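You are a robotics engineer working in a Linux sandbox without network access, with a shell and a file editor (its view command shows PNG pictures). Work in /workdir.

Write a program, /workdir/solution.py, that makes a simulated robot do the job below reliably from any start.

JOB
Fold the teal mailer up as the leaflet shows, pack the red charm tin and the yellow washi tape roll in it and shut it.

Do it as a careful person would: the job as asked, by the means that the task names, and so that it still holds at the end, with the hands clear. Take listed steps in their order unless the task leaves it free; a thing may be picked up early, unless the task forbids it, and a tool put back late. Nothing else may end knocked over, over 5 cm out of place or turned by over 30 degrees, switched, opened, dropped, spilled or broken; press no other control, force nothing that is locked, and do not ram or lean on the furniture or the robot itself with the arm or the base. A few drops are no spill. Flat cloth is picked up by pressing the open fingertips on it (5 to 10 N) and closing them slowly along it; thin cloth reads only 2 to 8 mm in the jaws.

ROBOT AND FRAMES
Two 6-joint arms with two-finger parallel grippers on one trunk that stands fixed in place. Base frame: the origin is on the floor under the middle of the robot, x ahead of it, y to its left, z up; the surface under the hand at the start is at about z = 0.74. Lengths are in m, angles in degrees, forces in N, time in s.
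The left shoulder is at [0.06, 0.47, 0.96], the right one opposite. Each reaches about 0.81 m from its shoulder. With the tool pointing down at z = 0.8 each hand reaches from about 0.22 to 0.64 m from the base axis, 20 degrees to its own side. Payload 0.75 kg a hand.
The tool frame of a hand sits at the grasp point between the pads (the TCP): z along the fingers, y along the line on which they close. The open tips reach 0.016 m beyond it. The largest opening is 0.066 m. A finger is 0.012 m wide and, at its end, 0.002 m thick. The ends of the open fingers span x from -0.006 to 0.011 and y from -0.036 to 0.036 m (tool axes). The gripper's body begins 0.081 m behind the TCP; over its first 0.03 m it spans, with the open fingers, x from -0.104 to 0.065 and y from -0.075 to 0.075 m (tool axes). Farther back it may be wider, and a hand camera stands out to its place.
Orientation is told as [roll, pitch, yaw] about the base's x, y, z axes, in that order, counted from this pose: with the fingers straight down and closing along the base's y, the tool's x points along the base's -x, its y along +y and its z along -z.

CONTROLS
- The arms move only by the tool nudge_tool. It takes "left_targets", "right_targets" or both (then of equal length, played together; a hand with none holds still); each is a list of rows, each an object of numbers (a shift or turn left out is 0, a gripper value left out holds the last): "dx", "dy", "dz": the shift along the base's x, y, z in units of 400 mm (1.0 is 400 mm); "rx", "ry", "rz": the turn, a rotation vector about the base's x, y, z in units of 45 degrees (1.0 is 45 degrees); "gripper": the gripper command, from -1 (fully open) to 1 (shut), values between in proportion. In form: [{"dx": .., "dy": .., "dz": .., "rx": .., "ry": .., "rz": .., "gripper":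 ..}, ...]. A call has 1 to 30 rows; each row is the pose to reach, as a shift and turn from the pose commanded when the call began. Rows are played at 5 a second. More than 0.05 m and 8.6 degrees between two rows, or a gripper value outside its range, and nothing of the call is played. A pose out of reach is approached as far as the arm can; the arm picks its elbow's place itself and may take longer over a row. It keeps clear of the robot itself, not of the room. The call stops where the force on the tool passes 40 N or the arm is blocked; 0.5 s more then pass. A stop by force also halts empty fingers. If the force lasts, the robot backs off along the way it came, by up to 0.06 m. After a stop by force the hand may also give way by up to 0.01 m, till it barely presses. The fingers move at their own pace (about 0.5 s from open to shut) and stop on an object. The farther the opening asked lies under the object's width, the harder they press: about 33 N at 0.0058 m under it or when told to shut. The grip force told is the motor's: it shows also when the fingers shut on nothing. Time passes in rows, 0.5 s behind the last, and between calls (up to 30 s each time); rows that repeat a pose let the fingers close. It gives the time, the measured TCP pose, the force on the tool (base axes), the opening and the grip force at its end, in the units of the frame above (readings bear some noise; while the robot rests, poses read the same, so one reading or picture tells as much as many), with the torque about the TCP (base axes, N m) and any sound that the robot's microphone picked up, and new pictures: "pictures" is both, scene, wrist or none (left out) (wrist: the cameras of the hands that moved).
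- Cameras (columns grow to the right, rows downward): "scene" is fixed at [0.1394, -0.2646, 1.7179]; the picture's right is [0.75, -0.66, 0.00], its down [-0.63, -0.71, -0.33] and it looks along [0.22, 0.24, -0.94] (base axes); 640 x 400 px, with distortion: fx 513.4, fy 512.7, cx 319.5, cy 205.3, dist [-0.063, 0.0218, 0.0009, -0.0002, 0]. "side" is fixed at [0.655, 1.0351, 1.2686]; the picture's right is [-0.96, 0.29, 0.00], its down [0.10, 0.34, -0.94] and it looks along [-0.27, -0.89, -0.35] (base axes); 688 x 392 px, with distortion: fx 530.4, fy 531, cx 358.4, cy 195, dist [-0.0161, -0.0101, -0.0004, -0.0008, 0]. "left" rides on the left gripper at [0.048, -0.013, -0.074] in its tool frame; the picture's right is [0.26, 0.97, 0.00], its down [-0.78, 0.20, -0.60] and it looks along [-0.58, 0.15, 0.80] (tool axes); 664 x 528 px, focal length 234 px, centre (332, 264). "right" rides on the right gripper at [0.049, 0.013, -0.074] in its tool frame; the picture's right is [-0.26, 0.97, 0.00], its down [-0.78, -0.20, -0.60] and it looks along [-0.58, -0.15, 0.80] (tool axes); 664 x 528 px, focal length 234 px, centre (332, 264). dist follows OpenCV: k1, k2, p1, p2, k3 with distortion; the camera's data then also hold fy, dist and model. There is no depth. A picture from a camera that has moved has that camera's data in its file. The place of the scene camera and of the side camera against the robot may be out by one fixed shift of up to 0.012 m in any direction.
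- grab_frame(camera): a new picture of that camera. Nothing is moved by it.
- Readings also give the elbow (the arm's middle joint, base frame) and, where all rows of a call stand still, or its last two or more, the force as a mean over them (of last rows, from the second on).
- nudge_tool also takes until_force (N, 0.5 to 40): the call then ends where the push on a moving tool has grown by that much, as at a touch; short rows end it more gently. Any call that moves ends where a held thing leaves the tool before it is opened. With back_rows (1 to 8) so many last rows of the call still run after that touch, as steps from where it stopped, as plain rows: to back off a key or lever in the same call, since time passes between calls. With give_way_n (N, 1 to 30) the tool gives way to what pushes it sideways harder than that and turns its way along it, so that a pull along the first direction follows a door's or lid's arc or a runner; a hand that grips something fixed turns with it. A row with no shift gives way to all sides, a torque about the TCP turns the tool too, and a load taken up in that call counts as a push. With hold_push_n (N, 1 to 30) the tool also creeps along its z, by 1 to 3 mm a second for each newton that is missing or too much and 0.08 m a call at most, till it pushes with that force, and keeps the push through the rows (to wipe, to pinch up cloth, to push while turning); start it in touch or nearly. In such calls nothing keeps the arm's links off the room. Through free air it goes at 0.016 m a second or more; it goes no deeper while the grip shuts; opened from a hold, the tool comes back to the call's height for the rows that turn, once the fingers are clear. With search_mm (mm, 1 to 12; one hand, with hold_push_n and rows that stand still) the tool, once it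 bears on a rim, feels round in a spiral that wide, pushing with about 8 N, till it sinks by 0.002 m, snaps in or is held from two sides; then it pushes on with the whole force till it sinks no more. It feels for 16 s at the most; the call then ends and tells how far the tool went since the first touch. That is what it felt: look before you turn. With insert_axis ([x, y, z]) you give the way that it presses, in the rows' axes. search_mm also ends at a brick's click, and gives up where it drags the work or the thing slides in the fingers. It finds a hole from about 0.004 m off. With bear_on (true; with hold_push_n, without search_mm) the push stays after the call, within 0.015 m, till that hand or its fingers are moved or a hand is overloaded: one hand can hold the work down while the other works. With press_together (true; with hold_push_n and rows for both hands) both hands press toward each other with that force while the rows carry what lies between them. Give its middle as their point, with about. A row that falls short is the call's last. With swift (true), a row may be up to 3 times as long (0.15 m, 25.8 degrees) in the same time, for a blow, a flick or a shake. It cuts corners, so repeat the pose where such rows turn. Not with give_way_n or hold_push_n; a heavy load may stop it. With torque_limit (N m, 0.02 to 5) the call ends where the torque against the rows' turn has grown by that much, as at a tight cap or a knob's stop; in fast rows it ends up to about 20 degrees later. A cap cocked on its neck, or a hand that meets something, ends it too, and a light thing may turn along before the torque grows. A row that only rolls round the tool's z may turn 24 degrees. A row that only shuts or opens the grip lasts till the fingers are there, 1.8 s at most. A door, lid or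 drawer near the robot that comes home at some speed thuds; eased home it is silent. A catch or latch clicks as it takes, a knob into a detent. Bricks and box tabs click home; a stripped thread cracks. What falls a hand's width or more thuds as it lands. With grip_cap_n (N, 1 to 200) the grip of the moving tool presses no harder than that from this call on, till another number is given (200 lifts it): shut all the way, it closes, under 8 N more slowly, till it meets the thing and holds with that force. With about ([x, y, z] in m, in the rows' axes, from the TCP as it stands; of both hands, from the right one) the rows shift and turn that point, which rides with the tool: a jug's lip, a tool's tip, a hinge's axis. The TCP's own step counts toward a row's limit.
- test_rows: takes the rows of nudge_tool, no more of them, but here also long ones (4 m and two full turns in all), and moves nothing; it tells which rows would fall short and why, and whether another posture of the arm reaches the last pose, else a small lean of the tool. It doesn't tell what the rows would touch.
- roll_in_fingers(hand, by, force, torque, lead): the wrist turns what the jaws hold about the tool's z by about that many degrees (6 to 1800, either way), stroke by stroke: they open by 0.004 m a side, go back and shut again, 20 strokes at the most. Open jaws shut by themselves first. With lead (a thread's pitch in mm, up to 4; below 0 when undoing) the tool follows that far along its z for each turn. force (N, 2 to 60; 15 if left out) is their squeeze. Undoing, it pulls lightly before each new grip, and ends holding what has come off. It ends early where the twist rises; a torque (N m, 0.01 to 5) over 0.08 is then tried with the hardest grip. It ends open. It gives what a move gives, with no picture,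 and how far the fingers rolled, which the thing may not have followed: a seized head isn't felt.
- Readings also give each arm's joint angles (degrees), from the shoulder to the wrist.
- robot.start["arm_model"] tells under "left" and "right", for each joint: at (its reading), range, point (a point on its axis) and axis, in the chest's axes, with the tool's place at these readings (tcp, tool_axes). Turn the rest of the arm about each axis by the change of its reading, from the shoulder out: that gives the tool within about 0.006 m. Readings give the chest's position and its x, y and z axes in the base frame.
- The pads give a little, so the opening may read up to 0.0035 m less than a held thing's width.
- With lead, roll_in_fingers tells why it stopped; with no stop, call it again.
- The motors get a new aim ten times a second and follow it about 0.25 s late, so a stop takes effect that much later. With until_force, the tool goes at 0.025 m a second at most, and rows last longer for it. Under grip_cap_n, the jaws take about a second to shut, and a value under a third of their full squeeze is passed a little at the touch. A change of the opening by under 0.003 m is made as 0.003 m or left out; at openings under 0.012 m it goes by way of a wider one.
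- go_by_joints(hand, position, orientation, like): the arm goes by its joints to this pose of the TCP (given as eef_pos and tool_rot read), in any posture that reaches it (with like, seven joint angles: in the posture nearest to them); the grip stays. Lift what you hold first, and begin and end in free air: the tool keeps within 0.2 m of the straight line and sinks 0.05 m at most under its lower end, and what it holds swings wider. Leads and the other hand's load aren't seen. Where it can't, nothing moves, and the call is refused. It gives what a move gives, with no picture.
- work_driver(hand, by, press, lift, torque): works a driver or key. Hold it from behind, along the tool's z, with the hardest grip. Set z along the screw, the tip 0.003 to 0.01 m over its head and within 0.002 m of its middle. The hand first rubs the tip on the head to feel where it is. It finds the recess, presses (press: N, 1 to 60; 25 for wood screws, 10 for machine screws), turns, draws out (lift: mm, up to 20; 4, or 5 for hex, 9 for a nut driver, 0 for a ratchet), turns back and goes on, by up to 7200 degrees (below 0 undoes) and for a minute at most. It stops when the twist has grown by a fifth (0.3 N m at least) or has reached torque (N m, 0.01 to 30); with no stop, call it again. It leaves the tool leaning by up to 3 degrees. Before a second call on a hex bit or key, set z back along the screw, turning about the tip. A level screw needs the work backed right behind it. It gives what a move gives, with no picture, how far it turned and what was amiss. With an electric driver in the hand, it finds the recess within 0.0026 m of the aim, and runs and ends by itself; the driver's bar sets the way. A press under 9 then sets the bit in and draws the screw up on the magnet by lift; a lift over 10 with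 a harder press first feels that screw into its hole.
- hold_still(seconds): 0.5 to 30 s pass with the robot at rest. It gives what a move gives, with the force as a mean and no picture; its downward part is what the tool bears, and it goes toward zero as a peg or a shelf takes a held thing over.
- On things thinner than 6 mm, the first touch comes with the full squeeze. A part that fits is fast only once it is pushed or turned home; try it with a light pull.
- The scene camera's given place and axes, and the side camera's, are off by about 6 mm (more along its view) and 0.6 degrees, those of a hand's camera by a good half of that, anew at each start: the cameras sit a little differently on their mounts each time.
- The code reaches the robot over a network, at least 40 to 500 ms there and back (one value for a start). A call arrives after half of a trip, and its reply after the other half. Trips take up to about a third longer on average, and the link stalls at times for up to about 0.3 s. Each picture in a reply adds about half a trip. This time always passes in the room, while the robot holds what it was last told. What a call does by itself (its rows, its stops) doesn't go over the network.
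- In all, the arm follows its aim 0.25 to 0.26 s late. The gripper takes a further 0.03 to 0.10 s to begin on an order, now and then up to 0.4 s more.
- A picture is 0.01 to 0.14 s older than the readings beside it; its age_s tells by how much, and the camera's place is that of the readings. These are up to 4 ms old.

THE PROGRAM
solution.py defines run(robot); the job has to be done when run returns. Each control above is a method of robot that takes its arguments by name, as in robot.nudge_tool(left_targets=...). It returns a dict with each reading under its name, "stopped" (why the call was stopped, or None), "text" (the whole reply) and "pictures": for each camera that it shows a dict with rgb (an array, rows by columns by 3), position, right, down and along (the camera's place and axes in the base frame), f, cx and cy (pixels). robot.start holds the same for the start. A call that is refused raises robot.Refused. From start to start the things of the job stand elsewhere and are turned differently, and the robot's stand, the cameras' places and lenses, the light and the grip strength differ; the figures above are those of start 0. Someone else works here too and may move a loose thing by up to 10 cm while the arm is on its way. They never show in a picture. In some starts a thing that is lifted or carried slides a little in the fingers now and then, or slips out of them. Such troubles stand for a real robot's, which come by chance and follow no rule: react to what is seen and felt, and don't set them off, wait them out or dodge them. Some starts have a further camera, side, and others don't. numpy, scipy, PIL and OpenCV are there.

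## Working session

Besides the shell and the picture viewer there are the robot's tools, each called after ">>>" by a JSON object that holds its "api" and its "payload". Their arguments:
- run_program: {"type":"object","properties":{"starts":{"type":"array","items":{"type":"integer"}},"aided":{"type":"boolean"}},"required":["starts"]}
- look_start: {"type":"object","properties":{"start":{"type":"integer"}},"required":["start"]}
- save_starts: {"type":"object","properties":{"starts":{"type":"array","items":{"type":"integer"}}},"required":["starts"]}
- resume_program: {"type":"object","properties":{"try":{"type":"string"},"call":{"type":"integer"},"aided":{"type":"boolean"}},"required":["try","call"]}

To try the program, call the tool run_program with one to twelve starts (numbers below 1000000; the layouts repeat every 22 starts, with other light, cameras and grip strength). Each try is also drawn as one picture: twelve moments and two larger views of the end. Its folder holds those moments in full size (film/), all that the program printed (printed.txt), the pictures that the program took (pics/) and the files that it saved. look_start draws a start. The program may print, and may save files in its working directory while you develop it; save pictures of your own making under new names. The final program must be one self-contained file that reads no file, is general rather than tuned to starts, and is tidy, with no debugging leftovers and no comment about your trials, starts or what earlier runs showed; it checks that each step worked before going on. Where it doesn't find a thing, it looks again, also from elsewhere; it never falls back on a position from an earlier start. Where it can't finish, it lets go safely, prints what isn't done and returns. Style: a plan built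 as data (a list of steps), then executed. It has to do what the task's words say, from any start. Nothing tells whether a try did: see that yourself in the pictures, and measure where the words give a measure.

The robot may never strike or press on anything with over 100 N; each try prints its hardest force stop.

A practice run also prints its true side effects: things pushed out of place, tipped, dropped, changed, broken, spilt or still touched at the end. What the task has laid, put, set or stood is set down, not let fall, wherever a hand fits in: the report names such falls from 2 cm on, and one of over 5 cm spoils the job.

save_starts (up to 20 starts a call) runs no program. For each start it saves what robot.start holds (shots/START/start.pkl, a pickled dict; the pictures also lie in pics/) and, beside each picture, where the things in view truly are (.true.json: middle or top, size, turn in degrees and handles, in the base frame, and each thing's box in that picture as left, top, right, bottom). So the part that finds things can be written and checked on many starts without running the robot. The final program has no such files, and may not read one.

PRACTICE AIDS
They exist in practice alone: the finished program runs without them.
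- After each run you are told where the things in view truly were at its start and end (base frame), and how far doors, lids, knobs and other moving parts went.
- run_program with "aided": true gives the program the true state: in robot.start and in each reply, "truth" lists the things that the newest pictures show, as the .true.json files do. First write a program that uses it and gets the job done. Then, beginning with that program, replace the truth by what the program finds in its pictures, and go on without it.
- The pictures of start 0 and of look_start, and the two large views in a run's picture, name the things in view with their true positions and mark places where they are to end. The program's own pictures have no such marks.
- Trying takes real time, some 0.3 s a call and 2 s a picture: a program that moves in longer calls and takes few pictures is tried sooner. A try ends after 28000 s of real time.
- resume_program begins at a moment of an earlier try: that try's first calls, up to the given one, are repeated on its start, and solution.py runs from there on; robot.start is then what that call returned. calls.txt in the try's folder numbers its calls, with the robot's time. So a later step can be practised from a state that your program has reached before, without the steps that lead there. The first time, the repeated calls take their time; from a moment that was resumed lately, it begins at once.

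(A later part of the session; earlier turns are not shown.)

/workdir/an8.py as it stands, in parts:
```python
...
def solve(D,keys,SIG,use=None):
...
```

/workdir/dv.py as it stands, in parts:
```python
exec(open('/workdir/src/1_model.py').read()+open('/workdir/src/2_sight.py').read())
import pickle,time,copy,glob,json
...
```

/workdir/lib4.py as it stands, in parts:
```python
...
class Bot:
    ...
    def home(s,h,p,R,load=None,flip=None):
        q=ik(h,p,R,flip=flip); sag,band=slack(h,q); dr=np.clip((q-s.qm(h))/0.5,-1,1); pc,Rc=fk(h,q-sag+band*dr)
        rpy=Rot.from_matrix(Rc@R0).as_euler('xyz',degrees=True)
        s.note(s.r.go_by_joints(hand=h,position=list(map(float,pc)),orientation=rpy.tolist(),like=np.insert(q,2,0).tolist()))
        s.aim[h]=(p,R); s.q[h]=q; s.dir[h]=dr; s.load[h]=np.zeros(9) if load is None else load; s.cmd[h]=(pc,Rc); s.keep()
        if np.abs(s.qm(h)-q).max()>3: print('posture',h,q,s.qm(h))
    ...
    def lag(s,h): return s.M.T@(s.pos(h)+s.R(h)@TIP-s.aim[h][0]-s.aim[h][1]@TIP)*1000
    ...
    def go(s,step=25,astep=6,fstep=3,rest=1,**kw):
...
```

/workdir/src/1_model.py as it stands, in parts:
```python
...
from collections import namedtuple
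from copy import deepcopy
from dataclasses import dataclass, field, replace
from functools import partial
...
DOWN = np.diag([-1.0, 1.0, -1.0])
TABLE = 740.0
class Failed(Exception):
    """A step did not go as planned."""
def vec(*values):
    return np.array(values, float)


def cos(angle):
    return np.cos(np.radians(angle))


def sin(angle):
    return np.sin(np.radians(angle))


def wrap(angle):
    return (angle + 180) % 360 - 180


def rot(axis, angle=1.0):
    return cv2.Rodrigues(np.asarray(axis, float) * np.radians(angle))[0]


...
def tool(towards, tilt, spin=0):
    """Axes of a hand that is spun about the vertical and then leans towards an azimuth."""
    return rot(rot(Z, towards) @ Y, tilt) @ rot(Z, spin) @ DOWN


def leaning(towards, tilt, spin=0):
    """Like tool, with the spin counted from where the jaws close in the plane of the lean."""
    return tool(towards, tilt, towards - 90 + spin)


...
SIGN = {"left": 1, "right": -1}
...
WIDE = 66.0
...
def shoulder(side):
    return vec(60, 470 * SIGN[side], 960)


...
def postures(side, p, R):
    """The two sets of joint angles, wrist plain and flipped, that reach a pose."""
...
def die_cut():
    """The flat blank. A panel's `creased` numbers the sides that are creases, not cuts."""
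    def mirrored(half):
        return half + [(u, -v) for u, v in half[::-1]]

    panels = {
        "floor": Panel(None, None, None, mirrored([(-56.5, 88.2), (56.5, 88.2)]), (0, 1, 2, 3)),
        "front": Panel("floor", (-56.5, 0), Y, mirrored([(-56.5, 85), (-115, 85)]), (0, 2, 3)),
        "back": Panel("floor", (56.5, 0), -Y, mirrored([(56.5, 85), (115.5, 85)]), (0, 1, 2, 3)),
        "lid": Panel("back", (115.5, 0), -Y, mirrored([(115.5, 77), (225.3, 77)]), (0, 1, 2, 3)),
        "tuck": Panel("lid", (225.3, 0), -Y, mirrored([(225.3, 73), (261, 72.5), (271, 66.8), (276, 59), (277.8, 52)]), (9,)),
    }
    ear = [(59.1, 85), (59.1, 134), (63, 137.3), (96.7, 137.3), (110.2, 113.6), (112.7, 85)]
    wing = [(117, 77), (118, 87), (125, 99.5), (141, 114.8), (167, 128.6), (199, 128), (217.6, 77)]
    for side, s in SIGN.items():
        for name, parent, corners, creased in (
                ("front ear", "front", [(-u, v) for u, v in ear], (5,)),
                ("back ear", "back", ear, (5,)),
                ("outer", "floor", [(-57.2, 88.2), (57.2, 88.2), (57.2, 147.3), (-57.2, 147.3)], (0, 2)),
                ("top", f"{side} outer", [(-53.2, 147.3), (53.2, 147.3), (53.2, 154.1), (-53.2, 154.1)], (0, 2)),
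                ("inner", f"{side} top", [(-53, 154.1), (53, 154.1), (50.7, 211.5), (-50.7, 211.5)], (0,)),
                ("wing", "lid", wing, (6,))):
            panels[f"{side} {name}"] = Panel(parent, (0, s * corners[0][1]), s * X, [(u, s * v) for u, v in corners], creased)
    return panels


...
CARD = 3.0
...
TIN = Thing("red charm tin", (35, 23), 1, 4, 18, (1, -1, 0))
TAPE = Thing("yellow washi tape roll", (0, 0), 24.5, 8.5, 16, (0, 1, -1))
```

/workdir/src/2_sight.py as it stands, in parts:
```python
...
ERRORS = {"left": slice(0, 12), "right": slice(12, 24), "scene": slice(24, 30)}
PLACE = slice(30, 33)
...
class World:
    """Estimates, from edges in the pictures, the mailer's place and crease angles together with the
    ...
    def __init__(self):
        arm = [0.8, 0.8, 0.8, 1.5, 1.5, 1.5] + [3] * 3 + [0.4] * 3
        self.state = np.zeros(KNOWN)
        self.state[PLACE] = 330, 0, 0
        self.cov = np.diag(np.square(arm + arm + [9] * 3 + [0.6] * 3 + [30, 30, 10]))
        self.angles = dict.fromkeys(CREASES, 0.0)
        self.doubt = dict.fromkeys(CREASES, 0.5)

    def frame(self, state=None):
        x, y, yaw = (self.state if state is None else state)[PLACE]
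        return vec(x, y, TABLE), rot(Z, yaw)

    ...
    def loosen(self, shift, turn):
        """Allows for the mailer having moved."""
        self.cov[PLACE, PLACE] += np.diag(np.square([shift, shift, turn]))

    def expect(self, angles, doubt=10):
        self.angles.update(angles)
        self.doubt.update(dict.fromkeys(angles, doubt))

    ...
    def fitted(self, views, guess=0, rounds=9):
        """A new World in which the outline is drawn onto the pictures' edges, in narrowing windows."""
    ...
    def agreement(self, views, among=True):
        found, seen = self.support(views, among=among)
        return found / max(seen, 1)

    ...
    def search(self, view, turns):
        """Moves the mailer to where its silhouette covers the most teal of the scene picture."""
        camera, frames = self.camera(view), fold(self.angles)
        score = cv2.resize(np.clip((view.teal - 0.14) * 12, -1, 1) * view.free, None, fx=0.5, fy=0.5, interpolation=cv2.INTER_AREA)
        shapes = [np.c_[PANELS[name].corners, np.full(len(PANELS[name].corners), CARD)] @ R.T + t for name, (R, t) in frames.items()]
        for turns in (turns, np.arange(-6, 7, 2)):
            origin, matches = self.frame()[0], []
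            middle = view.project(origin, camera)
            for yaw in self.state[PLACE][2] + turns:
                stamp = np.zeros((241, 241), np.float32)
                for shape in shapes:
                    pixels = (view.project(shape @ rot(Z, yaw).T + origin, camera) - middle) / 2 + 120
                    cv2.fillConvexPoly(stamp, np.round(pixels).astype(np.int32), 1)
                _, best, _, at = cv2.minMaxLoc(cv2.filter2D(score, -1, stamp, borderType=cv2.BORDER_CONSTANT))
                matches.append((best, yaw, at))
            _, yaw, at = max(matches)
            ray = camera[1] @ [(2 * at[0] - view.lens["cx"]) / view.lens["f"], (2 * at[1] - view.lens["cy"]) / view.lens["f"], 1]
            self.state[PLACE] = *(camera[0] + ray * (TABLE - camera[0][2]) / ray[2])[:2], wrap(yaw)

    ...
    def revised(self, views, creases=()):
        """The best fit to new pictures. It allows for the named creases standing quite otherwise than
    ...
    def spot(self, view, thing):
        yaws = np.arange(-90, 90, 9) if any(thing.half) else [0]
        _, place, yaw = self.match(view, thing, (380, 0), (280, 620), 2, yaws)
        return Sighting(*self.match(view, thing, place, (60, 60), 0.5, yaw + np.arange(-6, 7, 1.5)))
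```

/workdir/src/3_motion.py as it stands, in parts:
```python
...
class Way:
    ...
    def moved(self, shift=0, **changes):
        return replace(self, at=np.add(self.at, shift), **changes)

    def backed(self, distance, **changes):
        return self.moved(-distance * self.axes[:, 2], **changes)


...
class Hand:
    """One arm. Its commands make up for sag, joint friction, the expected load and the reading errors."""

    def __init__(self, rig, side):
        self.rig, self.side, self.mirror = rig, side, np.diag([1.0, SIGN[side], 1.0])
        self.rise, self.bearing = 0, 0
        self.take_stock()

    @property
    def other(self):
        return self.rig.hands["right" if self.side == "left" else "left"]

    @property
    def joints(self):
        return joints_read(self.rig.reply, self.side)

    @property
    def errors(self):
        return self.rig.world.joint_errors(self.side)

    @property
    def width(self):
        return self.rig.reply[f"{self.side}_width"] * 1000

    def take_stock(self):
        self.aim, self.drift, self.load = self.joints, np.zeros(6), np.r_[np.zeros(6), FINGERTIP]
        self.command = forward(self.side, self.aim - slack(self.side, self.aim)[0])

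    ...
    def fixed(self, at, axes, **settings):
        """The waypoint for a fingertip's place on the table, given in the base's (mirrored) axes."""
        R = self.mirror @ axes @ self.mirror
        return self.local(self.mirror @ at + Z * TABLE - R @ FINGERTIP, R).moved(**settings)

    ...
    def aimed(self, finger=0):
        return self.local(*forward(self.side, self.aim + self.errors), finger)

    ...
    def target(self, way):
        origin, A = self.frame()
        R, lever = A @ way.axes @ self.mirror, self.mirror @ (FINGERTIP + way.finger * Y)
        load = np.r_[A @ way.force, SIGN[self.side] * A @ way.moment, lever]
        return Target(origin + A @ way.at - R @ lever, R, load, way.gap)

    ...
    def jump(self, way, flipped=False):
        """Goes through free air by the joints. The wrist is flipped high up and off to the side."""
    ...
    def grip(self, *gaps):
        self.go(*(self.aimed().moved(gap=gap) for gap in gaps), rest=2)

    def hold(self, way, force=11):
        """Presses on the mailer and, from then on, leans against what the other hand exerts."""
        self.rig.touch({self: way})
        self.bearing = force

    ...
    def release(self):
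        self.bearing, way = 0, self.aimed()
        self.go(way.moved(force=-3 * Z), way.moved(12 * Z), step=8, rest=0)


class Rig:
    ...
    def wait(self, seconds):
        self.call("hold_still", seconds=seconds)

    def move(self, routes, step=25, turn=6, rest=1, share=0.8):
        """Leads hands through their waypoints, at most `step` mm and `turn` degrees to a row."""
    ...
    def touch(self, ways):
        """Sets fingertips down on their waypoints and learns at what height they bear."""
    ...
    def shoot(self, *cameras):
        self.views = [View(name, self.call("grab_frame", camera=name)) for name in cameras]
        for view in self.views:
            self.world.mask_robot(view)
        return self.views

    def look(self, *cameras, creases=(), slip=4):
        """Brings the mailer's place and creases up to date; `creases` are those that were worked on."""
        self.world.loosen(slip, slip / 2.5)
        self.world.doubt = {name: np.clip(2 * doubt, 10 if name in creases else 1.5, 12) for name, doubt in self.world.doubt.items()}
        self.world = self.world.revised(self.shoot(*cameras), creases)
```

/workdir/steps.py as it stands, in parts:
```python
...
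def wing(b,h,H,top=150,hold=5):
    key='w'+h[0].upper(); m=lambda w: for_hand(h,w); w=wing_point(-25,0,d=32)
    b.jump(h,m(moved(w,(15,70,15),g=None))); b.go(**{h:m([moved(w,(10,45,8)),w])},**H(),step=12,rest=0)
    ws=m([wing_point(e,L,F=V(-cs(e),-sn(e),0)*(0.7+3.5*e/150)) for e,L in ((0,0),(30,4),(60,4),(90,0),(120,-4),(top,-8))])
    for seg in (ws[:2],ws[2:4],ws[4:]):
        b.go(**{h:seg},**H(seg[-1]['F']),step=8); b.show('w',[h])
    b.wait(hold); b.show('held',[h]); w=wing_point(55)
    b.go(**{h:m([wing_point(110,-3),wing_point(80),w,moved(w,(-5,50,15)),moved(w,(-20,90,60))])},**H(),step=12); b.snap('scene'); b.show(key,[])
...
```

```bash
cd /workdir; cat > src/4_steps.py <<'E'


# ---------------------------------------------------------------- looking about

def upright_pinch(tilt=0):
    """Axes for jaws that close across a side wall, leaning away from the lid."""
    return rot(-Y, np.interp(tilt, [0, 10, 20, 30, 45], [22, 21, 16, 10, 0])) @ tool(90, tilt, np.interp(tilt, [8, 20, 35, 45], [0, 22, 22, 0]))


OVER_BOX = tool(180, 12, 180)


def stand_off(hand):
    hand.jump(hand.fixed(vec(np.clip(hand.rig.world.place[0] - 20, 300, 400), 215, 125), tool(90, 25, -90)))
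    if hand.width < WIDE - 5:
        hand.grip(WIDE)


def survey(rig, creases=()):
    for hand in rig.hands.values():
        stand_off(hand)
    rig.look("scene", *SIGN, creases=creases)


def find_blank(rig):
    for hand in rig.hands.values():
        hand.jump(hand.fixed(vec(320, 290, 200), tool(90, 15, -90)))
    rig.world = World()
    views = rig.shoot("scene", *SIGN)
    rig.world.search(views[0], np.arange(-180, 180, 8))
    rig.world = rig.world.fitted(views[:1]).revised(views)


def calibrate(rig):
    """Views the flat blank from the postures that the hands will work in."""
    for hand in rig.hands.values():
        for at, axes in (((330, 170, 70), tool(90, 42)), ((330, 100, 70), upright_pinch()), ((370, 120, 110), OVER_BOX),
                         ((370, 70, 190), tool(90, 18, -90))):
            hand.jump(hand.fixed(vec(*at), axes))
            rig.look(hand.side, slip=0)
        stand_off(hand)


def withdraw(rig):
    """Lets go and backs both hands out along their fingers."""
    for hand in sorted(rig.hands.values(), key=lambda hand: hand.bearing):
        hand.bearing = 0
        hand.take_stock()
        way = hand.now()
        if way.at[1] < 200 or way.at[2] < 100:
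            clear = way.backed(70)
            aside = clear.moved(np.maximum(vec(-np.inf, 210, 120) - clear.at, 0))
            for ways in ([way.moved(gap=min(hand.width + 12, WIDE))] * 2 + [clear], [aside]):
                with suppress(Failed, rig.robot.Refused):
                    hand.go(*ways, step=15)


# ---------------------------------------------------------------- bringing the mailer within reach

def rolled(world, side):
    angles = world.angles
    return angles[f"{side} outer"] > 80 and angles[f"{side} top"] + angles[f"{side} inner"] > 165


def drag(rig, station):
    """Slides the open mailer with a fingertip of each hand."""
    world, press = rig.world, 8
    turn, shift = wrap(station[2] - world.place[2]), vec(*(station - world.place)[:2], 0)
    spots = [(-30, 170), (0, 170), (35, 170)] + [(0, 120), (35, 120), (85, 115), (180, 108)] * (abs(world.angles["back"]) < 5)

    def along(hand, way, t):
        A = rot(Z, SIGN[hand.side] * turn * t)
        return way.moved(A @ way.at - way.at + hand.frame()[1].T @ shift * t, axes=A @ way.axes)

    def room(hand, way):
        ends = np.array([hand.target(along(hand, way, t)).p for t in (0, 1)])
        reach = np.linalg.norm((ends - shoulder(hand.side))[:, :2], axis=1)
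        return min(*(ends[:, 0] - 260), *(570 - reach), *(reach - 280))

    def pulling(hand, way, t):
        heading = along(hand, way, t + 0.01).at - along(hand, way, t).at
        return along(hand, way, t).moved(force=press * (0.3 * heading / np.linalg.norm(heading) - Z))

    ways = {}
    for side, hand in rig.hands.items():
        axes = rot(Z, -SIGN[side] * np.clip(world.place[2] + turn / 2, -10, 10)) @ tool(90, 5)
        ways[hand] = max((Way(vec(u, v, CARD), axes, 0) for u, v in spots), key=partial(room, hand))
        hand.jump(ways[hand].moved(80 * Z))
    rig.touch(ways)
    shares = np.linspace(0, 1, int(max(np.linalg.norm(shift) / 20, abs(turn) / 8)) + 2)
    rig.move({hand: [hand.aimed().moved(force=-press * Z)] + [pulling(hand, hand.aimed(), t) for t in shares] for hand in ways}, step=12, rest=2)
    rig.move({hand: [hand.now().moved(force=-2 * Z), hand.now().moved(60 * Z)] for hand in ways}, rest=0)
    world.suppose(station)


def carry(hand, station):
    """Slides the box by a finished side wall."""
    way = Way(vec(-5, 85, 38), upright_pinch(), 34)
    hand.jump(way.moved((-20, 0, 62)))
    hand.go(way.moved((-13, 0, 42)), way, step=12)
    hand.grip(0)
    hand.rig.world.suppose(station)
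    hand.go(way.moved(gap=0), step=12, turn=3)
    hand.grip(30)
    hand.shift((-15, 0, 55), (-30, 90, 75), rest=0)


def bring(rig, station):
    for _ in range(4):
        if (np.abs(rig.world.place - station) < (14, 20, 7)).all():
            return
        finished = [hand for hand in rig.hands.values() if rolled(rig.world, hand.side)]
        if finished:
            carry(max(finished, key=lambda hand: SIGN[hand.side] * -rig.world.place[1]), station)
        else:
            drag(rig, station)
        survey(rig)
    raise Failed("the mailer would not slide to where the hands reach it")


# ---------------------------------------------------------------- front and back wall

BACK_HINGE, FRONT_HINGE = vec(56.5, 0, 1.5), vec(-56.5, 0, 1.5)


def spoke(out, angle):
    return out * cos(angle) + Z * sin(angle)


def hold_down(hand, at=(-8, 14), axes=leaning(100, 24, 180)):
    way = Way(vec(*at, CARD), axes, 0)
    hand.jump(way.moved((-15, 170 - at[1], 100)))
    hand.go(way.moved((-15, 25, 85)), way.moved(30 * Z), rest=0)
    hand.hold(way)


def leave(hand):
    hand.release()
    hand.shift((-5, 12, 70), (-25, 30, 90), (-35, 190 - hand.aimed().at[1], 100), rest=0)


def prise(hand, creases, hinge, out, radius, axes, push, lift, goals=(12, 24, 36), fade=0.0, enough=7):
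    """Lifts a flat flap by friction: one fingertip pushes on its cut edge and rides up in an arc."""
    rig, finger = hand.rig, WIDE / 2 * np.sign(axes[:, 1] @ out)
    beside = Way(vec(*hinge, 0) + (radius + 9) * out, axes, WIDE, finger)
    hand.jump(beside.moved(45 * Z))
    for _ in range(4):
        rig.look(hand.side, creases=creases)
        if sum(rig.world.angles[name] for name in creases) > enough:
            return
        hand.go(beside.moved(25 * Z), rest=0)
        rig.touch({hand: beside})
        hand.go(beside.moved(-9 * out, force=-push * out - 4 * Z), step=4, rest=2, share=1.12)
        centre, angle = (hand.now(finger).at - radius * out) * [1, 1, 0], 0
        for goal in goals:
            force = min(goal / 18, 1) * lift * spoke(out, goal + 90) - push * (1 - fade * goal) * spoke(out, (angle + goal) / 2)
            hand.go(replace(beside, at=centre + radius * spoke(out, goal), force=force), step=4)
            arm = hand.now(finger).at - centre
            angle = np.degrees(np.arctan2(arm[2], arm @ out))
        hand.go(replace(beside, at=centre + radius * spoke(out, angle) + 10 * out), beside.moved(8 * out + (goals[-1] + 8) * Z), step=10)
        rig.world.expect({creases[0]: 0.5 * goals[-1]})
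    raise Failed(f"the {creases[0]} would not come off the table")


def tip_back_wall(hand):
    """Gets a finger under the back ear and raises the back wall far enough for the ear to be gripped."""
    def under(angle, v=68, **settings):
        turned = min(angle, 90)
        return Way(BACK_HINGE + 42 * spoke(X, angle - 4) + v * Y, tool(90, 48 + turned / 15, -turned), WIDE, WIDE / 2, **settings)

    def flat(*at, **settings):
        return replace(under(0), at=vec(*at), **settings)

    hold_down(hand.other, (-17, 0), leaning(95, 33, 180))
    prise(hand, [f"{hand.side} back ear"], (80, 85), Y, 52, tool(90, 12), 6, 1.7)
    hand.jump(flat(88, 165, 25))
    hand.rig.touch({hand: flat(88, 150, 0)})
    hand.go(flat(88, 150, 5), flat(90, 130, 4), flat(96, 100, 3.5, force=-Y), flat(98, 70, 5, force=Z - 4 * Y), step=8)
    hand.go(*(under(angle, force=spoke(X, angle + 90) * min(1 + angle / 25, 4)) for angle in range(20, 101, 20)), step=8, turn=5)
    hand.rig.wait(2)
    hand.go(under(72), under(46, 72), under(46, 160).moved(30 * Z), under(46, 200).moved(60 * Z), step=14, rest=0)
    leave(hand.other)


def raise_back_wall(hand):
    """Grips the back ear, carries the mailer forward by it and folds the wall far over, so that it stays up."""
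    def pinch(wall, ear, gap=0, strain=0):
        A = rot(-Y, wall) @ rot(X, ear)
        moment = strain * min(0.1 + (wall - 60) * 0.0025, 0.35)
        axes = A @ rot(Z, 43) @ [[0, 0, -1], [1, 0, 0], [0, -1, 0]]
        return Way(BACK_HINGE + 85 * Y + A @ [28, 31, 0], axes, gap, force=-Z * moment / 0.113, moment=-Y * moment)

    world = hand.rig.world
    way = pinch(world.angles["back"] + 4, world.angles[f"{hand.side} back ear"] - 3, 36)
    hand.jump(way.backed(70), flipped=True)
    hand.go(way.backed(50), way, step=12)
    hand.grip(0)
    hand.go(pinch(70, 10, strain=1), pinch(72, 10).moved(2 * Z), step=12, turn=5, rest=0)
    world.suppose(WALL_STATION)
    hand.go(pinch(72, 10).moved(2 * Z), pinch(75, 8, strain=1), step=12, turn=5)
    hand.go(*(pinch(*angles, strain=1) for angles in ((95, 0), (120, -10), (135, -18), (151, -25))), turn=5)
    hand.rig.wait(10)
    hand.go(pinch(135, -18), pinch(115, -5), pinch(92, 8))
    hand.grip(30)
    hand.go(pinch(92, 8, 30).backed(70), rest=0)


def raise_front_wall(hand):
    def behind(radius, angle, rise=0, push=(0, 0, 0)):
        axes = rot(-X, 15) @ tool(180, 22, -90)
        return Way(FRONT_HINGE + radius * spoke(-X, angle) + vec(0, -20, rise), axes, WIDE, -WIDE / 2, push)

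    hold_down(hand.other, (5, 68), leaning(86, 38, 22))
    prise(hand, ["front"], (-56.5, -42), -X, 58.5, rot(-X, 18) @ tool(180, 12, -90), 8, 3.5)
    hand.go(behind(70, 0, 20), behind(68, 0, 4), behind(53, 0, 4, 2 * X), behind(42, 25, 0, 3.6 * X), step=6)
    hand.go(*(behind(42, angle - 3, 0, spoke(-X, angle + 90) * (1.8 + angle / 36)) for angle in (50, 75, 100, 125, 155)), step=8)
    hand.rig.wait(10)
    hand.go(behind(42, 125), behind(42, 100), behind(42, 75), behind(42, 75, 60), step=10, rest=0)
    hand.shift((20, 200, 20), rest=0)
    leave(hand.other)


# ---------------------------------------------------------------- ears and side walls

EAR_FOLDED, WALL_UPRIGHT = 76, 83


def fold_ear(hand, wall):
    """Sweeps an ear far inwards with the shut fingers, low down by its root."""
    def against(lean, ear, height=None, push=0):
        u, t = (1 if wall == "back" else -1), np.clip(ear / 140, 0, 1)
        height = height or np.interp(ear, [0, 85, 136], [18 + 4 * u, 17 + u, 12])
        at = BACK_HINGE + 85 * Y + rot(-Y, lean) @ [height, 40 * cos(ear), 40 * sin(ear)]
        axes = leaning(102 + 14 * t, np.interp(ear, [0, 85, 136], [52, 44, 47]), 3 * t) if u > 0 else leaning(96 - 8 * t, 41, 32 * t)
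        return Way(at * [u, 1, 1], axes, 0, force=push * vec(-u * cos(ear), -sin(ear), -0.7 * (ear > 90)))

    lean, start = hand.rig.world.angles[wall], hand.rig.world.angles[f"{hand.side} {wall} ear"] - 35
    way = against(lean, min(start, 30))
    hand.jump(way.moved((0, 45, 30)))
    hand.go(way.moved((0, 30, 10)), way, step=12, rest=0)
    hand.go(*(against(min(lean + ear / 10, 87), ear, push=0.5 + ear / 79) for ear in (0, 30, 60, 85, 110, 140) if ear > min(start, 30)), step=9)
    hand.rig.wait(4)
    hand.go(against(85, 100, 12), against(85, 60, 16), against(85, 60, 16).moved((0, 35, 30)), step=12, rest=0)


def fold_ears(hand):
    hold_down(hand.other)
    for wall in ("back", "front"):
        if hand.rig.world.angles[f"{hand.side} {wall} ear"] < EAR_FOLDED:
            fold_ear(hand, wall)
    hand.shift((0, 40, 50), rest=0)
    leave(hand.other)


def straighten_walls(hand):
    """Nudges the walls upright again; the back one by way of the lid's wing."""
    hold_down(hand.other)
    if hand.rig.world.angles["front"] < WALL_UPRIGHT + 2:
        way = Way(vec(-100, 60, 42), tool(90, 15), 0)
        hand.jump(way.moved((0, 60, 58)))
        hand.go(way.moved(40 * Z), way, way.moved(15 * X), step=14, rest=0)
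        hand.go(way.moved(35 * X, force=2.5 * X), step=6, rest=2)
        hand.go(way.moved((15, 5, 3)), way.moved((20, 110, 68)), step=20, rest=0)
    if hand.rig.world.angles["back"] < WALL_UPRIGHT + 2:
        way = Way(vec(112, 110, 120), tool(80, 35, 50), 0)
        hand.jump(way.moved((-7, 65, 5)))
        hand.go(way, way.moved(-72 * X, force=-X), step=12, rest=2)
        hand.go(way.moved(-37 * X), way.moved((-37, 80, 15)), step=20, rest=0)
    leave(hand.other)


def on_side(angle, radius, tilt, gap, finger, push=0, u=-15):
    """A fingertip at the side flap, which turns about the foot of the outer wall."""
    return Way(vec(u, 88.2, 1.5) + radius * spoke(Y, angle), tool(90, tilt), gap, finger * gap / 2, push * spoke(Y, angle + 90))


def raise_side(hand):
    """Lifts the side flap and folds it past upright, so that it rests high enough for a finger to get behind."""
    hold_down(hand.other)
    prise(hand, [f"{hand.side} inner", f"{hand.side} top"], (-10, 150.5), Y, 61, tool(90, 12), 8, 2.5, (12, 24, 36, 50), 1 / 120, 15)
    hand.go(on_side(10, 140, 42, WIDE, 1), on_side(1.2, 136, 42, WIDE, 1), step=12, rest=0)
    arc = ((1.5, 115, 42, WIDE), (5, 98, 42, WIDE), (15, 86, 42, WIDE), (40, 82, 40, 60), (70, 80, 38, 50), (98, 80, 38, 40))
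    hand.go(*(on_side(*point, 1, 1 + point[0] / 100) for point in arc), step=9)
    hand.rig.wait(2)
    hand.go(*(on_side(angle, radius, 42, 50, 1) for angle, radius in ((70, 85), (45, 95), (30, 140))), step=14, rest=0)


def roll_side(hand):
    """One finger rolls the inner wall over and down while the other backs the outer wall; a low pinch
    then brings the tabs to their slots."""
    def rolling(bend, along, tilt, u):
        at, axes = vec(u, 82, 60.6) + rot(X, bend) @ [0, 1.5, along], upright_pinch(tilt)
        gap = np.clip((89.7 - at[1]) / axes[1, 1], 0, WIDE)
        hand.go(Way(at, axes, gap, -gap / 2, -2.5 * sin(bend) * Z), step=5, turn=3)
        if np.abs(hand.lag()).max() > 18:
            raise Failed(f"the {hand.side} inner wall jammed")

    hand.go(on_side(36, 125, 50, WIDE, -1), on_side(42, 95, 50, WIDE, -1), step=14, rest=0)
    hand.go(*(on_side(angle, 80, 50, WIDE, -1, 1 + angle / 100, u) for angle, u in ((55, -17), (80, -20), (105, -24))), step=8)
    for point in ((75, 36, 48, -22), (90, 38, 41, -20), (105, 42, 33, -17), (120, 46, 24, -13)):
        rolling(*point)
    leave(hand.other)
    for point in ((135, 49, 14, -12), (148, 51, 5, -11), (158, 52, 0, -10)):
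        rolling(*point)
    for gap in (20, 13, 6):
        hand.go(Way(vec(-10, min(89.7 - gap / 2, 85), 11), upright_pinch(), gap), turn=2, rest=2)
    hand.grip(12, 18)
    hand.shift(65 * Z)


def seat_side(hand):
    """Presses on the inner edge of the wall's top, which drives the tabs home."""
    way = Way(vec(-25, 59, 55), upright_pinch(42), 0)
    hand.go(way.moved((0, 5, 35)), way.moved(8 * Z), rest=0)
    hand.go(way.moved(force=-12 * Z), step=4, rest=3)
    hand.go(way.moved(25 * Z), way.moved((0, 111, 55)), rest=0)


def fold_side(hand):
    side = hand.side
    raise_side(hand)
    roll_side(hand)
    hand.rig.world.expect({f"{side} outer": 90, f"{side} top": 85, f"{side} inner": 95})
    hand.rig.look(side, slip=8)
    seat_side(hand)


# ---------------------------------------------------------------- the tin and the tape roll

PLACES_IN_BOX = {TIN: vec(4, -22, CARD), TAPE: vec(4, 43, CARD)}
GRIPS = {TIN: Grip(0, WIDE, 48, (0, 180)), TAPE: Grip(20, 26, 9, (0, 45, -45, 90, -90))}


def find(rig, thing):
    """Looks for a thing in the last pictures, then from over one part of the table after another."""
    vantages = [(hand, at) for at in ((330, 300, 170), (380, 150, 240), (400, 400, 170), (300, 200, 200)) for hand in rig.hands.values()]
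    views = rig.views
    for hand, at in vantages:
        seen = max(rig.world.spot(view, thing) for view in views)
        if seen.likeness > LIKE:
            return seen
        hand.jump(hand.fixed(vec(*at), tool(90, 5, -20)))
        views = rig.shoot("scene", hand.side)
        stand_off(hand)
    raise Failed(f"the {thing.name} is nowhere to be seen")


def grasp_at(hand, thing, seen):
    """Of the ways to take the thing, the one that leaves the wrist most room."""
    grip, (origin, A) = GRIPS[thing], hand.frame()
    middle = A.T @ (vec(*seen.place, TABLE + 5) - origin)
    yaw = SIGN[hand.side] * (seen.yaw - hand.rig.world.place[2]) * any(thing.half)
    ways = [Way(middle - rot(Z, yaw + turn) @ Y * grip.offset, rot(Z, yaw + turn) @ OVER_BOX, grip.open) for turn in grip.turns]
    return min(ways, key=lambda way: np.abs(postures(hand.side, *hand.target(way)[:2])[0][[3, 5]]).max())


def check_held(hand, thing):
    if not -5 < hand.width - GRIPS[thing].width < 8:
        raise Failed(f"the {thing.name} is not in the fingers")


def take(rig, thing):
    """Hovers over the thing until it is seen to lie where expected, and grips it."""
    seen = find(rig, thing)
    for _ in range(5):
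        hand = rig.hands["left" if seen.place[1] > 0 else "right"]
        hand.jump(grasp_at(hand, thing, seen).moved(60 * Z))
        earlier, seen = seen, rig.world.spot(rig.shoot(hand.side)[0], thing)
        if seen.likeness < LIKE:
            stand_off(hand)
            seen = find(rig, thing)
        elif np.linalg.norm(np.subtract(seen.place, earlier.place)) < 12:
            way = grasp_at(hand, thing, seen)
            hand.go(way.moved(30 * Z), way, step=10, turn=8, rest=2)
            hand.grip(0)
            check_held(hand, thing)
            return hand
    raise Failed(f"the {thing.name} does not stay where it is seen")


def set_down(hand, thing, way):
    check_held(hand, thing)
    hand.go(way.moved(10 * Z), way.moved(force=-2 * Z), step=10, rest=2)
    hand.grip(hand.width + 10)


def is_clear(thing, rig):
    return abs(find(rig, thing).place[1]) > 315


def clear_away(thing, rig):
    """Moves a thing out of the hands' way, just above the table."""
    hand = take(rig, thing)
    start = hand.aimed()
    end = replace(start, at=hand.fixed(vec(370, 355 - GRIPS[thing].offset, 5), DOWN).at)
    hand.go(start.moved(10 * Z), end.moved(10 * Z), step=20, rest=0)
    set_down(hand, thing, end)
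    hand.shift(60 * Z, rest=0)


def is_packed(thing, rig):
    origin, R = rig.world.frame()
    return (np.abs(R.T @ (vec(*find(rig, thing).place, TABLE) - origin))[:2] < (35, 60)).all()


def pack(thing, rig):
    hand = take(rig, thing)
    middle = hand.mirror @ PLACES_IN_BOX[thing]
    way = Way(middle + vec(0, -GRIPS[thing].offset, 5.5), OVER_BOX)
    start, beside = hand.aimed(), replace(way, at=vec(-8, 160, 15))
    hand.go(start.moved(10 * Z), beside, step=25, turn=7, rest=0)
    check_held(hand, thing)
    hand.go(beside.moved(62 * Z), way.moved((-8, 0, 69)), way.moved(15 * Z), step=25, rest=0)
    set_down(hand, thing, way)
    hand.go(way.moved((-5, 0, 30)), way.moved((-18, 0, 85)), way.moved((-30, 170, 95)), step=15, rest=0)


# ---------------------------------------------------------------- the lid

LID_HINGE, LID_LENGTH = vec(56.5, 0, 60.5), 109.8


def lid_angle(world):
    """From upright, 0, to shut, 90."""
    return world.angles["back"] + world.angles["lid"] - 90


def on_lid(lid, along, off=1.5):
    return LID_HINGE + rot(-Y, lid) @ [off, 0, along]


def on_tuck(lid, tuck, along, off=1.5):
    return on_lid(lid, LID_LENGTH, 0) + rot(-Y, lid + tuck) @ [off, 0, along]


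def crease_tuck(hand):
    """Pinches the tuck flap from the side and bends it, while the flat wings prop the lid on the walls."""
    def pinch(lid, tuck, gap=0, down=0):
        A = rot(-Y, lid + tuck)
        z, x = -A @ [0, cos(22), sin(22)], -A @ [0, sin(22), -cos(22)]
        return Way(on_tuck(lid, tuck, 27, 0) + 52 * Y, np.c_[x, np.cross(z, x), z], gap, force=-down * Z)

    world = hand.rig.world
    way = pinch(lid_angle(world), world.angles["tuck"], 40)
    hand.jump(way.backed(70))
    hand.go(way.backed(50), way, step=12)
    hand.grip(0)
    hand.go(*(pinch(lid, tuck, 0, down) for lid, tuck, down in ((7, 30, 1), (5, 60, 4), (0, 90, 7), (-4, 112, 8)) if tuck > world.angles["tuck"]), turn=5)
    hand.rig.wait(3)
    hand.go(pinch(0, 90, 0, 3), pinch(2, 66))
    hand.grip(30)
    hand.go(pinch(2, 66, 30).backed(60), pinch(2, 66, 30).moved((-30, 140, 20)), rest=0)


def fold_wing(hand):
    """Sweeps a wing far inwards while the other hand holds the box down by way of the tin."""
    def against(wing, lid=0, out=30, push=0):
        t = np.clip(wing / 148, 0, 1)
        at = LID_HINGE + 2 * X + rot(-Y, lid - 2) @ (vec(0, 77, 27) + rot(Z, wing) @ [3.5, out, 0])
        return Way(at, leaning(54 + 62 * t, 64, 26 + 8 * t), 0, force=-push * vec(cos(wing), sin(wing), 0))

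    holder = hand.other
    on_tin = Way(holder.mirror @ (PLACES_IN_BOX[TIN] + vec(-2, 5, TIN.height)), tool(168, 20, 172), 0)
    holder.jump(replace(on_tin, at=vec(-30, 170, 105)))
    holder.go(on_tin.moved((-32, 0, 79)), on_tin.moved((-8, 0, 40)), rest=0)
    holder.hold(on_tin, 13)
    start = min(hand.rig.world.angles[f"{hand.side} wing"] - 25, 40)
    way = against(start, out=32)
    hand.jump(way.moved((15, 70, 15)))
    hand.go(way.moved((10, 45, 8)), way, step=12, rest=0)
    arc = ((0, 0), (30, 4), (60, 4), (90, 0), (120, -4), (150, -8))
    hand.go(*(against(wing, lid, push=0.7 + wing / 43) for wing, lid in arc if wing > start), step=8)
    hand.rig.wait(5)
    hand.go(against(110, -3), against(80), against(55), against(55).moved((-5, 50, 15)), against(55).moved((-20, 90, 60)), step=12, rest=0)
    leave(holder)


def astride(tilt):
    """Axes for jaws that straddle the crease between lid and tuck, leaning towards the robot by `tilt`."""
    return rot(-Y, tilt) @ tool(90, 22, -90)


def shut_lid(hand):
    """One fingertip on the tuck draws the lid down and curls the tuck into the box while the other hand
    holds the box by the lid's hinge; the second finger then presses the lid home."""
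    def steering(lid, tuck, tilt, gap=62):
        at = on_tuck(lid, tuck, 28)
        levers = [np.cross(at - hinge, Y)[::2] for hinge in (on_tuck(lid, tuck, 0, 0), LID_HINGE)]
        forward, up = np.linalg.solve(levers, [2.5 * max(tuck - rest, 0), 3.8 * lid])
        return Way(at + 18 * Y, astride(tilt), gap, -gap / 2, (forward, 0, up))

    def pressing(lid, along, tilt, gap, down):
        return Way(on_lid(lid, along) + 18 * Y, astride(tilt), gap, gap / 2, -down * Z)

    rig, start, rest = hand.rig, lid_angle(hand.rig.world), hand.rig.world.angles["tuck"]
    way = steering(start, rest, -3).moved(force=0 * Z)
    hand.jump(way.moved((-30, 110, 50)))
    hand.go(way.moved((-10, 10, 35)), way.moved(8 * Z), step=15, rest=0)
    hand.go(*(steering(lid, tuck, tilt) for lid, tuck, tilt in ((10, rest + 6, -3), (25, rest + 12, -3), (40, 76, -4), (52, 78, -6)) if lid > start), step=8)
    on_hinge = Way(on_lid(53, 11) + 25 * Y, leaning(72, 34), 0)
    hand.other.jump(on_hinge.moved((20, 150, 50)))
    hand.other.go(on_hinge.moved((10, 15, 25)), rest=0)
    hand.other.hold(on_hinge)
    hand.go(steering(53, 90, -3, 56), steering(53, 105, 2, 50), steering(53, 118, 8, 46), step=5, turn=4, share=0.5)
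    miss = hand.lag() * [1, 0, 1]
    hand.go(*(steering(*point).moved(-miss) for point in ((53, 118, 8, 46), (62, 118, 12, 46), (70, 113, 14, 46))), step=5, turn=4, share=0.5)
    hand.go(pressing(72, 66, 8, 48, 3), pressing(76, 68, 0, 64, 4), step=6, turn=4, share=0)
    leave(hand.other)
    hand.go(pressing(84, 72, 0, WIDE, 5), pressing(91, 76, 0, WIDE, 9), step=6, turn=4)
    rig.wait(8)
    hand.shift(25 * Z, (0, 150, 100), rest=0)
E
cat > src/5_plan.py <<'E'


# ---------------------------------------------------------------- the plan

FLAT_STATION, WALL_STATION, BOX_STATION = vec(297, 5, 0), vec(412, 0, 0), vec(355, 0, 0)
TRIES = 4


@dataclass
class Step:
    """`act` is tried until `done` holds, with the mailer at `station`; `folds` are the crease angles it should leave."""
    name: str
    act: Callable
    done: Callable
    station: np.ndarray = None
    folds: dict = field(default_factory=dict)


def by(side, action):
    return lambda rig: action(rig.hands[side])


def at_least(angle, *creases):
    return lambda rig: all(rig.world.angles[name] >= angle for name in creases)


def blank_found(rig):
    return bool(rig.views) and rig.world.agreement(rig.views) > 0.55


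PLAN = [
    Step("find the mailer", find_blank, blank_found),
    Step("calibrate the hands", calibrate, lambda rig: blank_found(rig) and rig.world.calibrated),
    *(Step(f"move the {thing.name} out of the way", partial(clear_away, thing), partial(is_clear, thing)) for thing in (TIN, TAPE)),
    Step("tip the back wall up", by("right", tip_back_wall), at_least(30, "back"), FLAT_STATION, {"back": 44, "right back ear": 15}),
    Step("raise the back wall", by("right", raise_back_wall), at_least(78, "back"), None, {"back": 84, "right back ear": 5}),
    Step("raise the front wall", by("right", raise_front_wall), at_least(78, "front"), WALL_STATION,
         {"front": 85, "left front ear": -10, "right front ear": -10}),
    *(Step(f"fold the {side} ears in", by(side, fold_ears), at_least(EAR_FOLDED, f"{side} front ear", f"{side} back ear"), WALL_STATION,
           {f"{side} front ear": 84, f"{side} back ear": 84, "front": 80, "back": 80}) for side in ("right", "left")),
    Step("straighten the walls", by("left", straighten_walls), at_least(WALL_UPRIGHT, "front", "back"), WALL_STATION, {"front": 87, "back": 86}),
    *(Step(f"roll the {side} side wall in", by(side, fold_side), lambda rig, side=side: rolled(rig.world, side), WALL_STATION,
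           {f"{side} outer": 90, f"{side} top": 90, f"{side} inner": 90, f"{side} front ear": 90, f"{side} back ear": 90}) for side in SIGN),
    *(Step(f"pack the {thing.name}", partial(pack, thing), partial(is_packed, thing), BOX_STATION) for thing in (TIN, TAPE)),
    Step("crease the tuck flap", by("left", crease_tuck), at_least(45, "tuck"), BOX_STATION, {"tuck": 60}),
    *(Step(f"fold the {side} wing in", by(side, fold_wing), at_least(80, f"{side} wing"), BOX_STATION, {f"{side} wing": 87}) for side in SIGN),
    Step("shut the lid", by("right", shut_lid), lambda rig: lid_angle(rig.world) > 84, BOX_STATION, {"lid": 90, "tuck": 90}),
]


def carry_out(rig, step):
    for attempt in range(TRIES + 1):
        try:
            if step.done(rig):
                return True
            if attempt == TRIES:
                break
            if step.station is not None:
                bring(rig, step.station)
            step.act(rig)
            rig.world.expect(step.folds)
        except (Failed, rig.robot.Refused) as trouble:
            print(f"{step.name}: {trouble}")
            withdraw(rig)
        with suppress(Failed, rig.robot.Refused):
            survey(rig, list(step.folds))
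    return False


def run(robot):
    rig = Rig(robot)
    for number, step in enumerate(PLAN):
        if not carry_out(rig, step):
            withdraw(rig)
            print("Not done:", "; ".join(step.name for step in PLAN[number:]))
            return
    print("The mailer is folded, packed and shut.")
E
python3 - <<'E'
s=open('/workdir/src/1_model.py').read()
s=s.replace("from copy import deepcopy\n","from contextlib import suppress\nfrom copy import deepcopy\n")
open('/workdir/src/1_model.py','w').write(s)
s=open('/workdir/src/4_steps.py').read()
s=s.replace('PLACES_IN_BOX = {','Grip = namedtuple("Grip", "offset open width turns")\nLIKE = 0.56\nPLACES_IN_BOX = {')
open('/workdir/src/4_steps.py','w').write(s)
s=open('/workdir/src/2_sight.py').read()
s=s.replace('''    def frame(self, state=None):''','''    @property
    def place(self):
        return self.state[PLACE]

    @property
    def calibrated(self):
        return all(np.sqrt(np.diag(self.cov)[ERRORS[side]][3:6]).max() < 0.3 for side in SIGN)

    def frame(self, state=None):''')
s=s.replace('''    def expect(self''','''    def suppose(self, place):
        self.state[PLACE] = place
        self.loosen(10, 4)

    def expect(self''')
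s=s.replace("[30, 30, 10]","[14, 14, 3]").replace("self.state[PLACE][2] + turns","self.place[2] + turns")
open('/workdir/src/2_sight.py','w').write(s)
E
```

```text
(no output)
```

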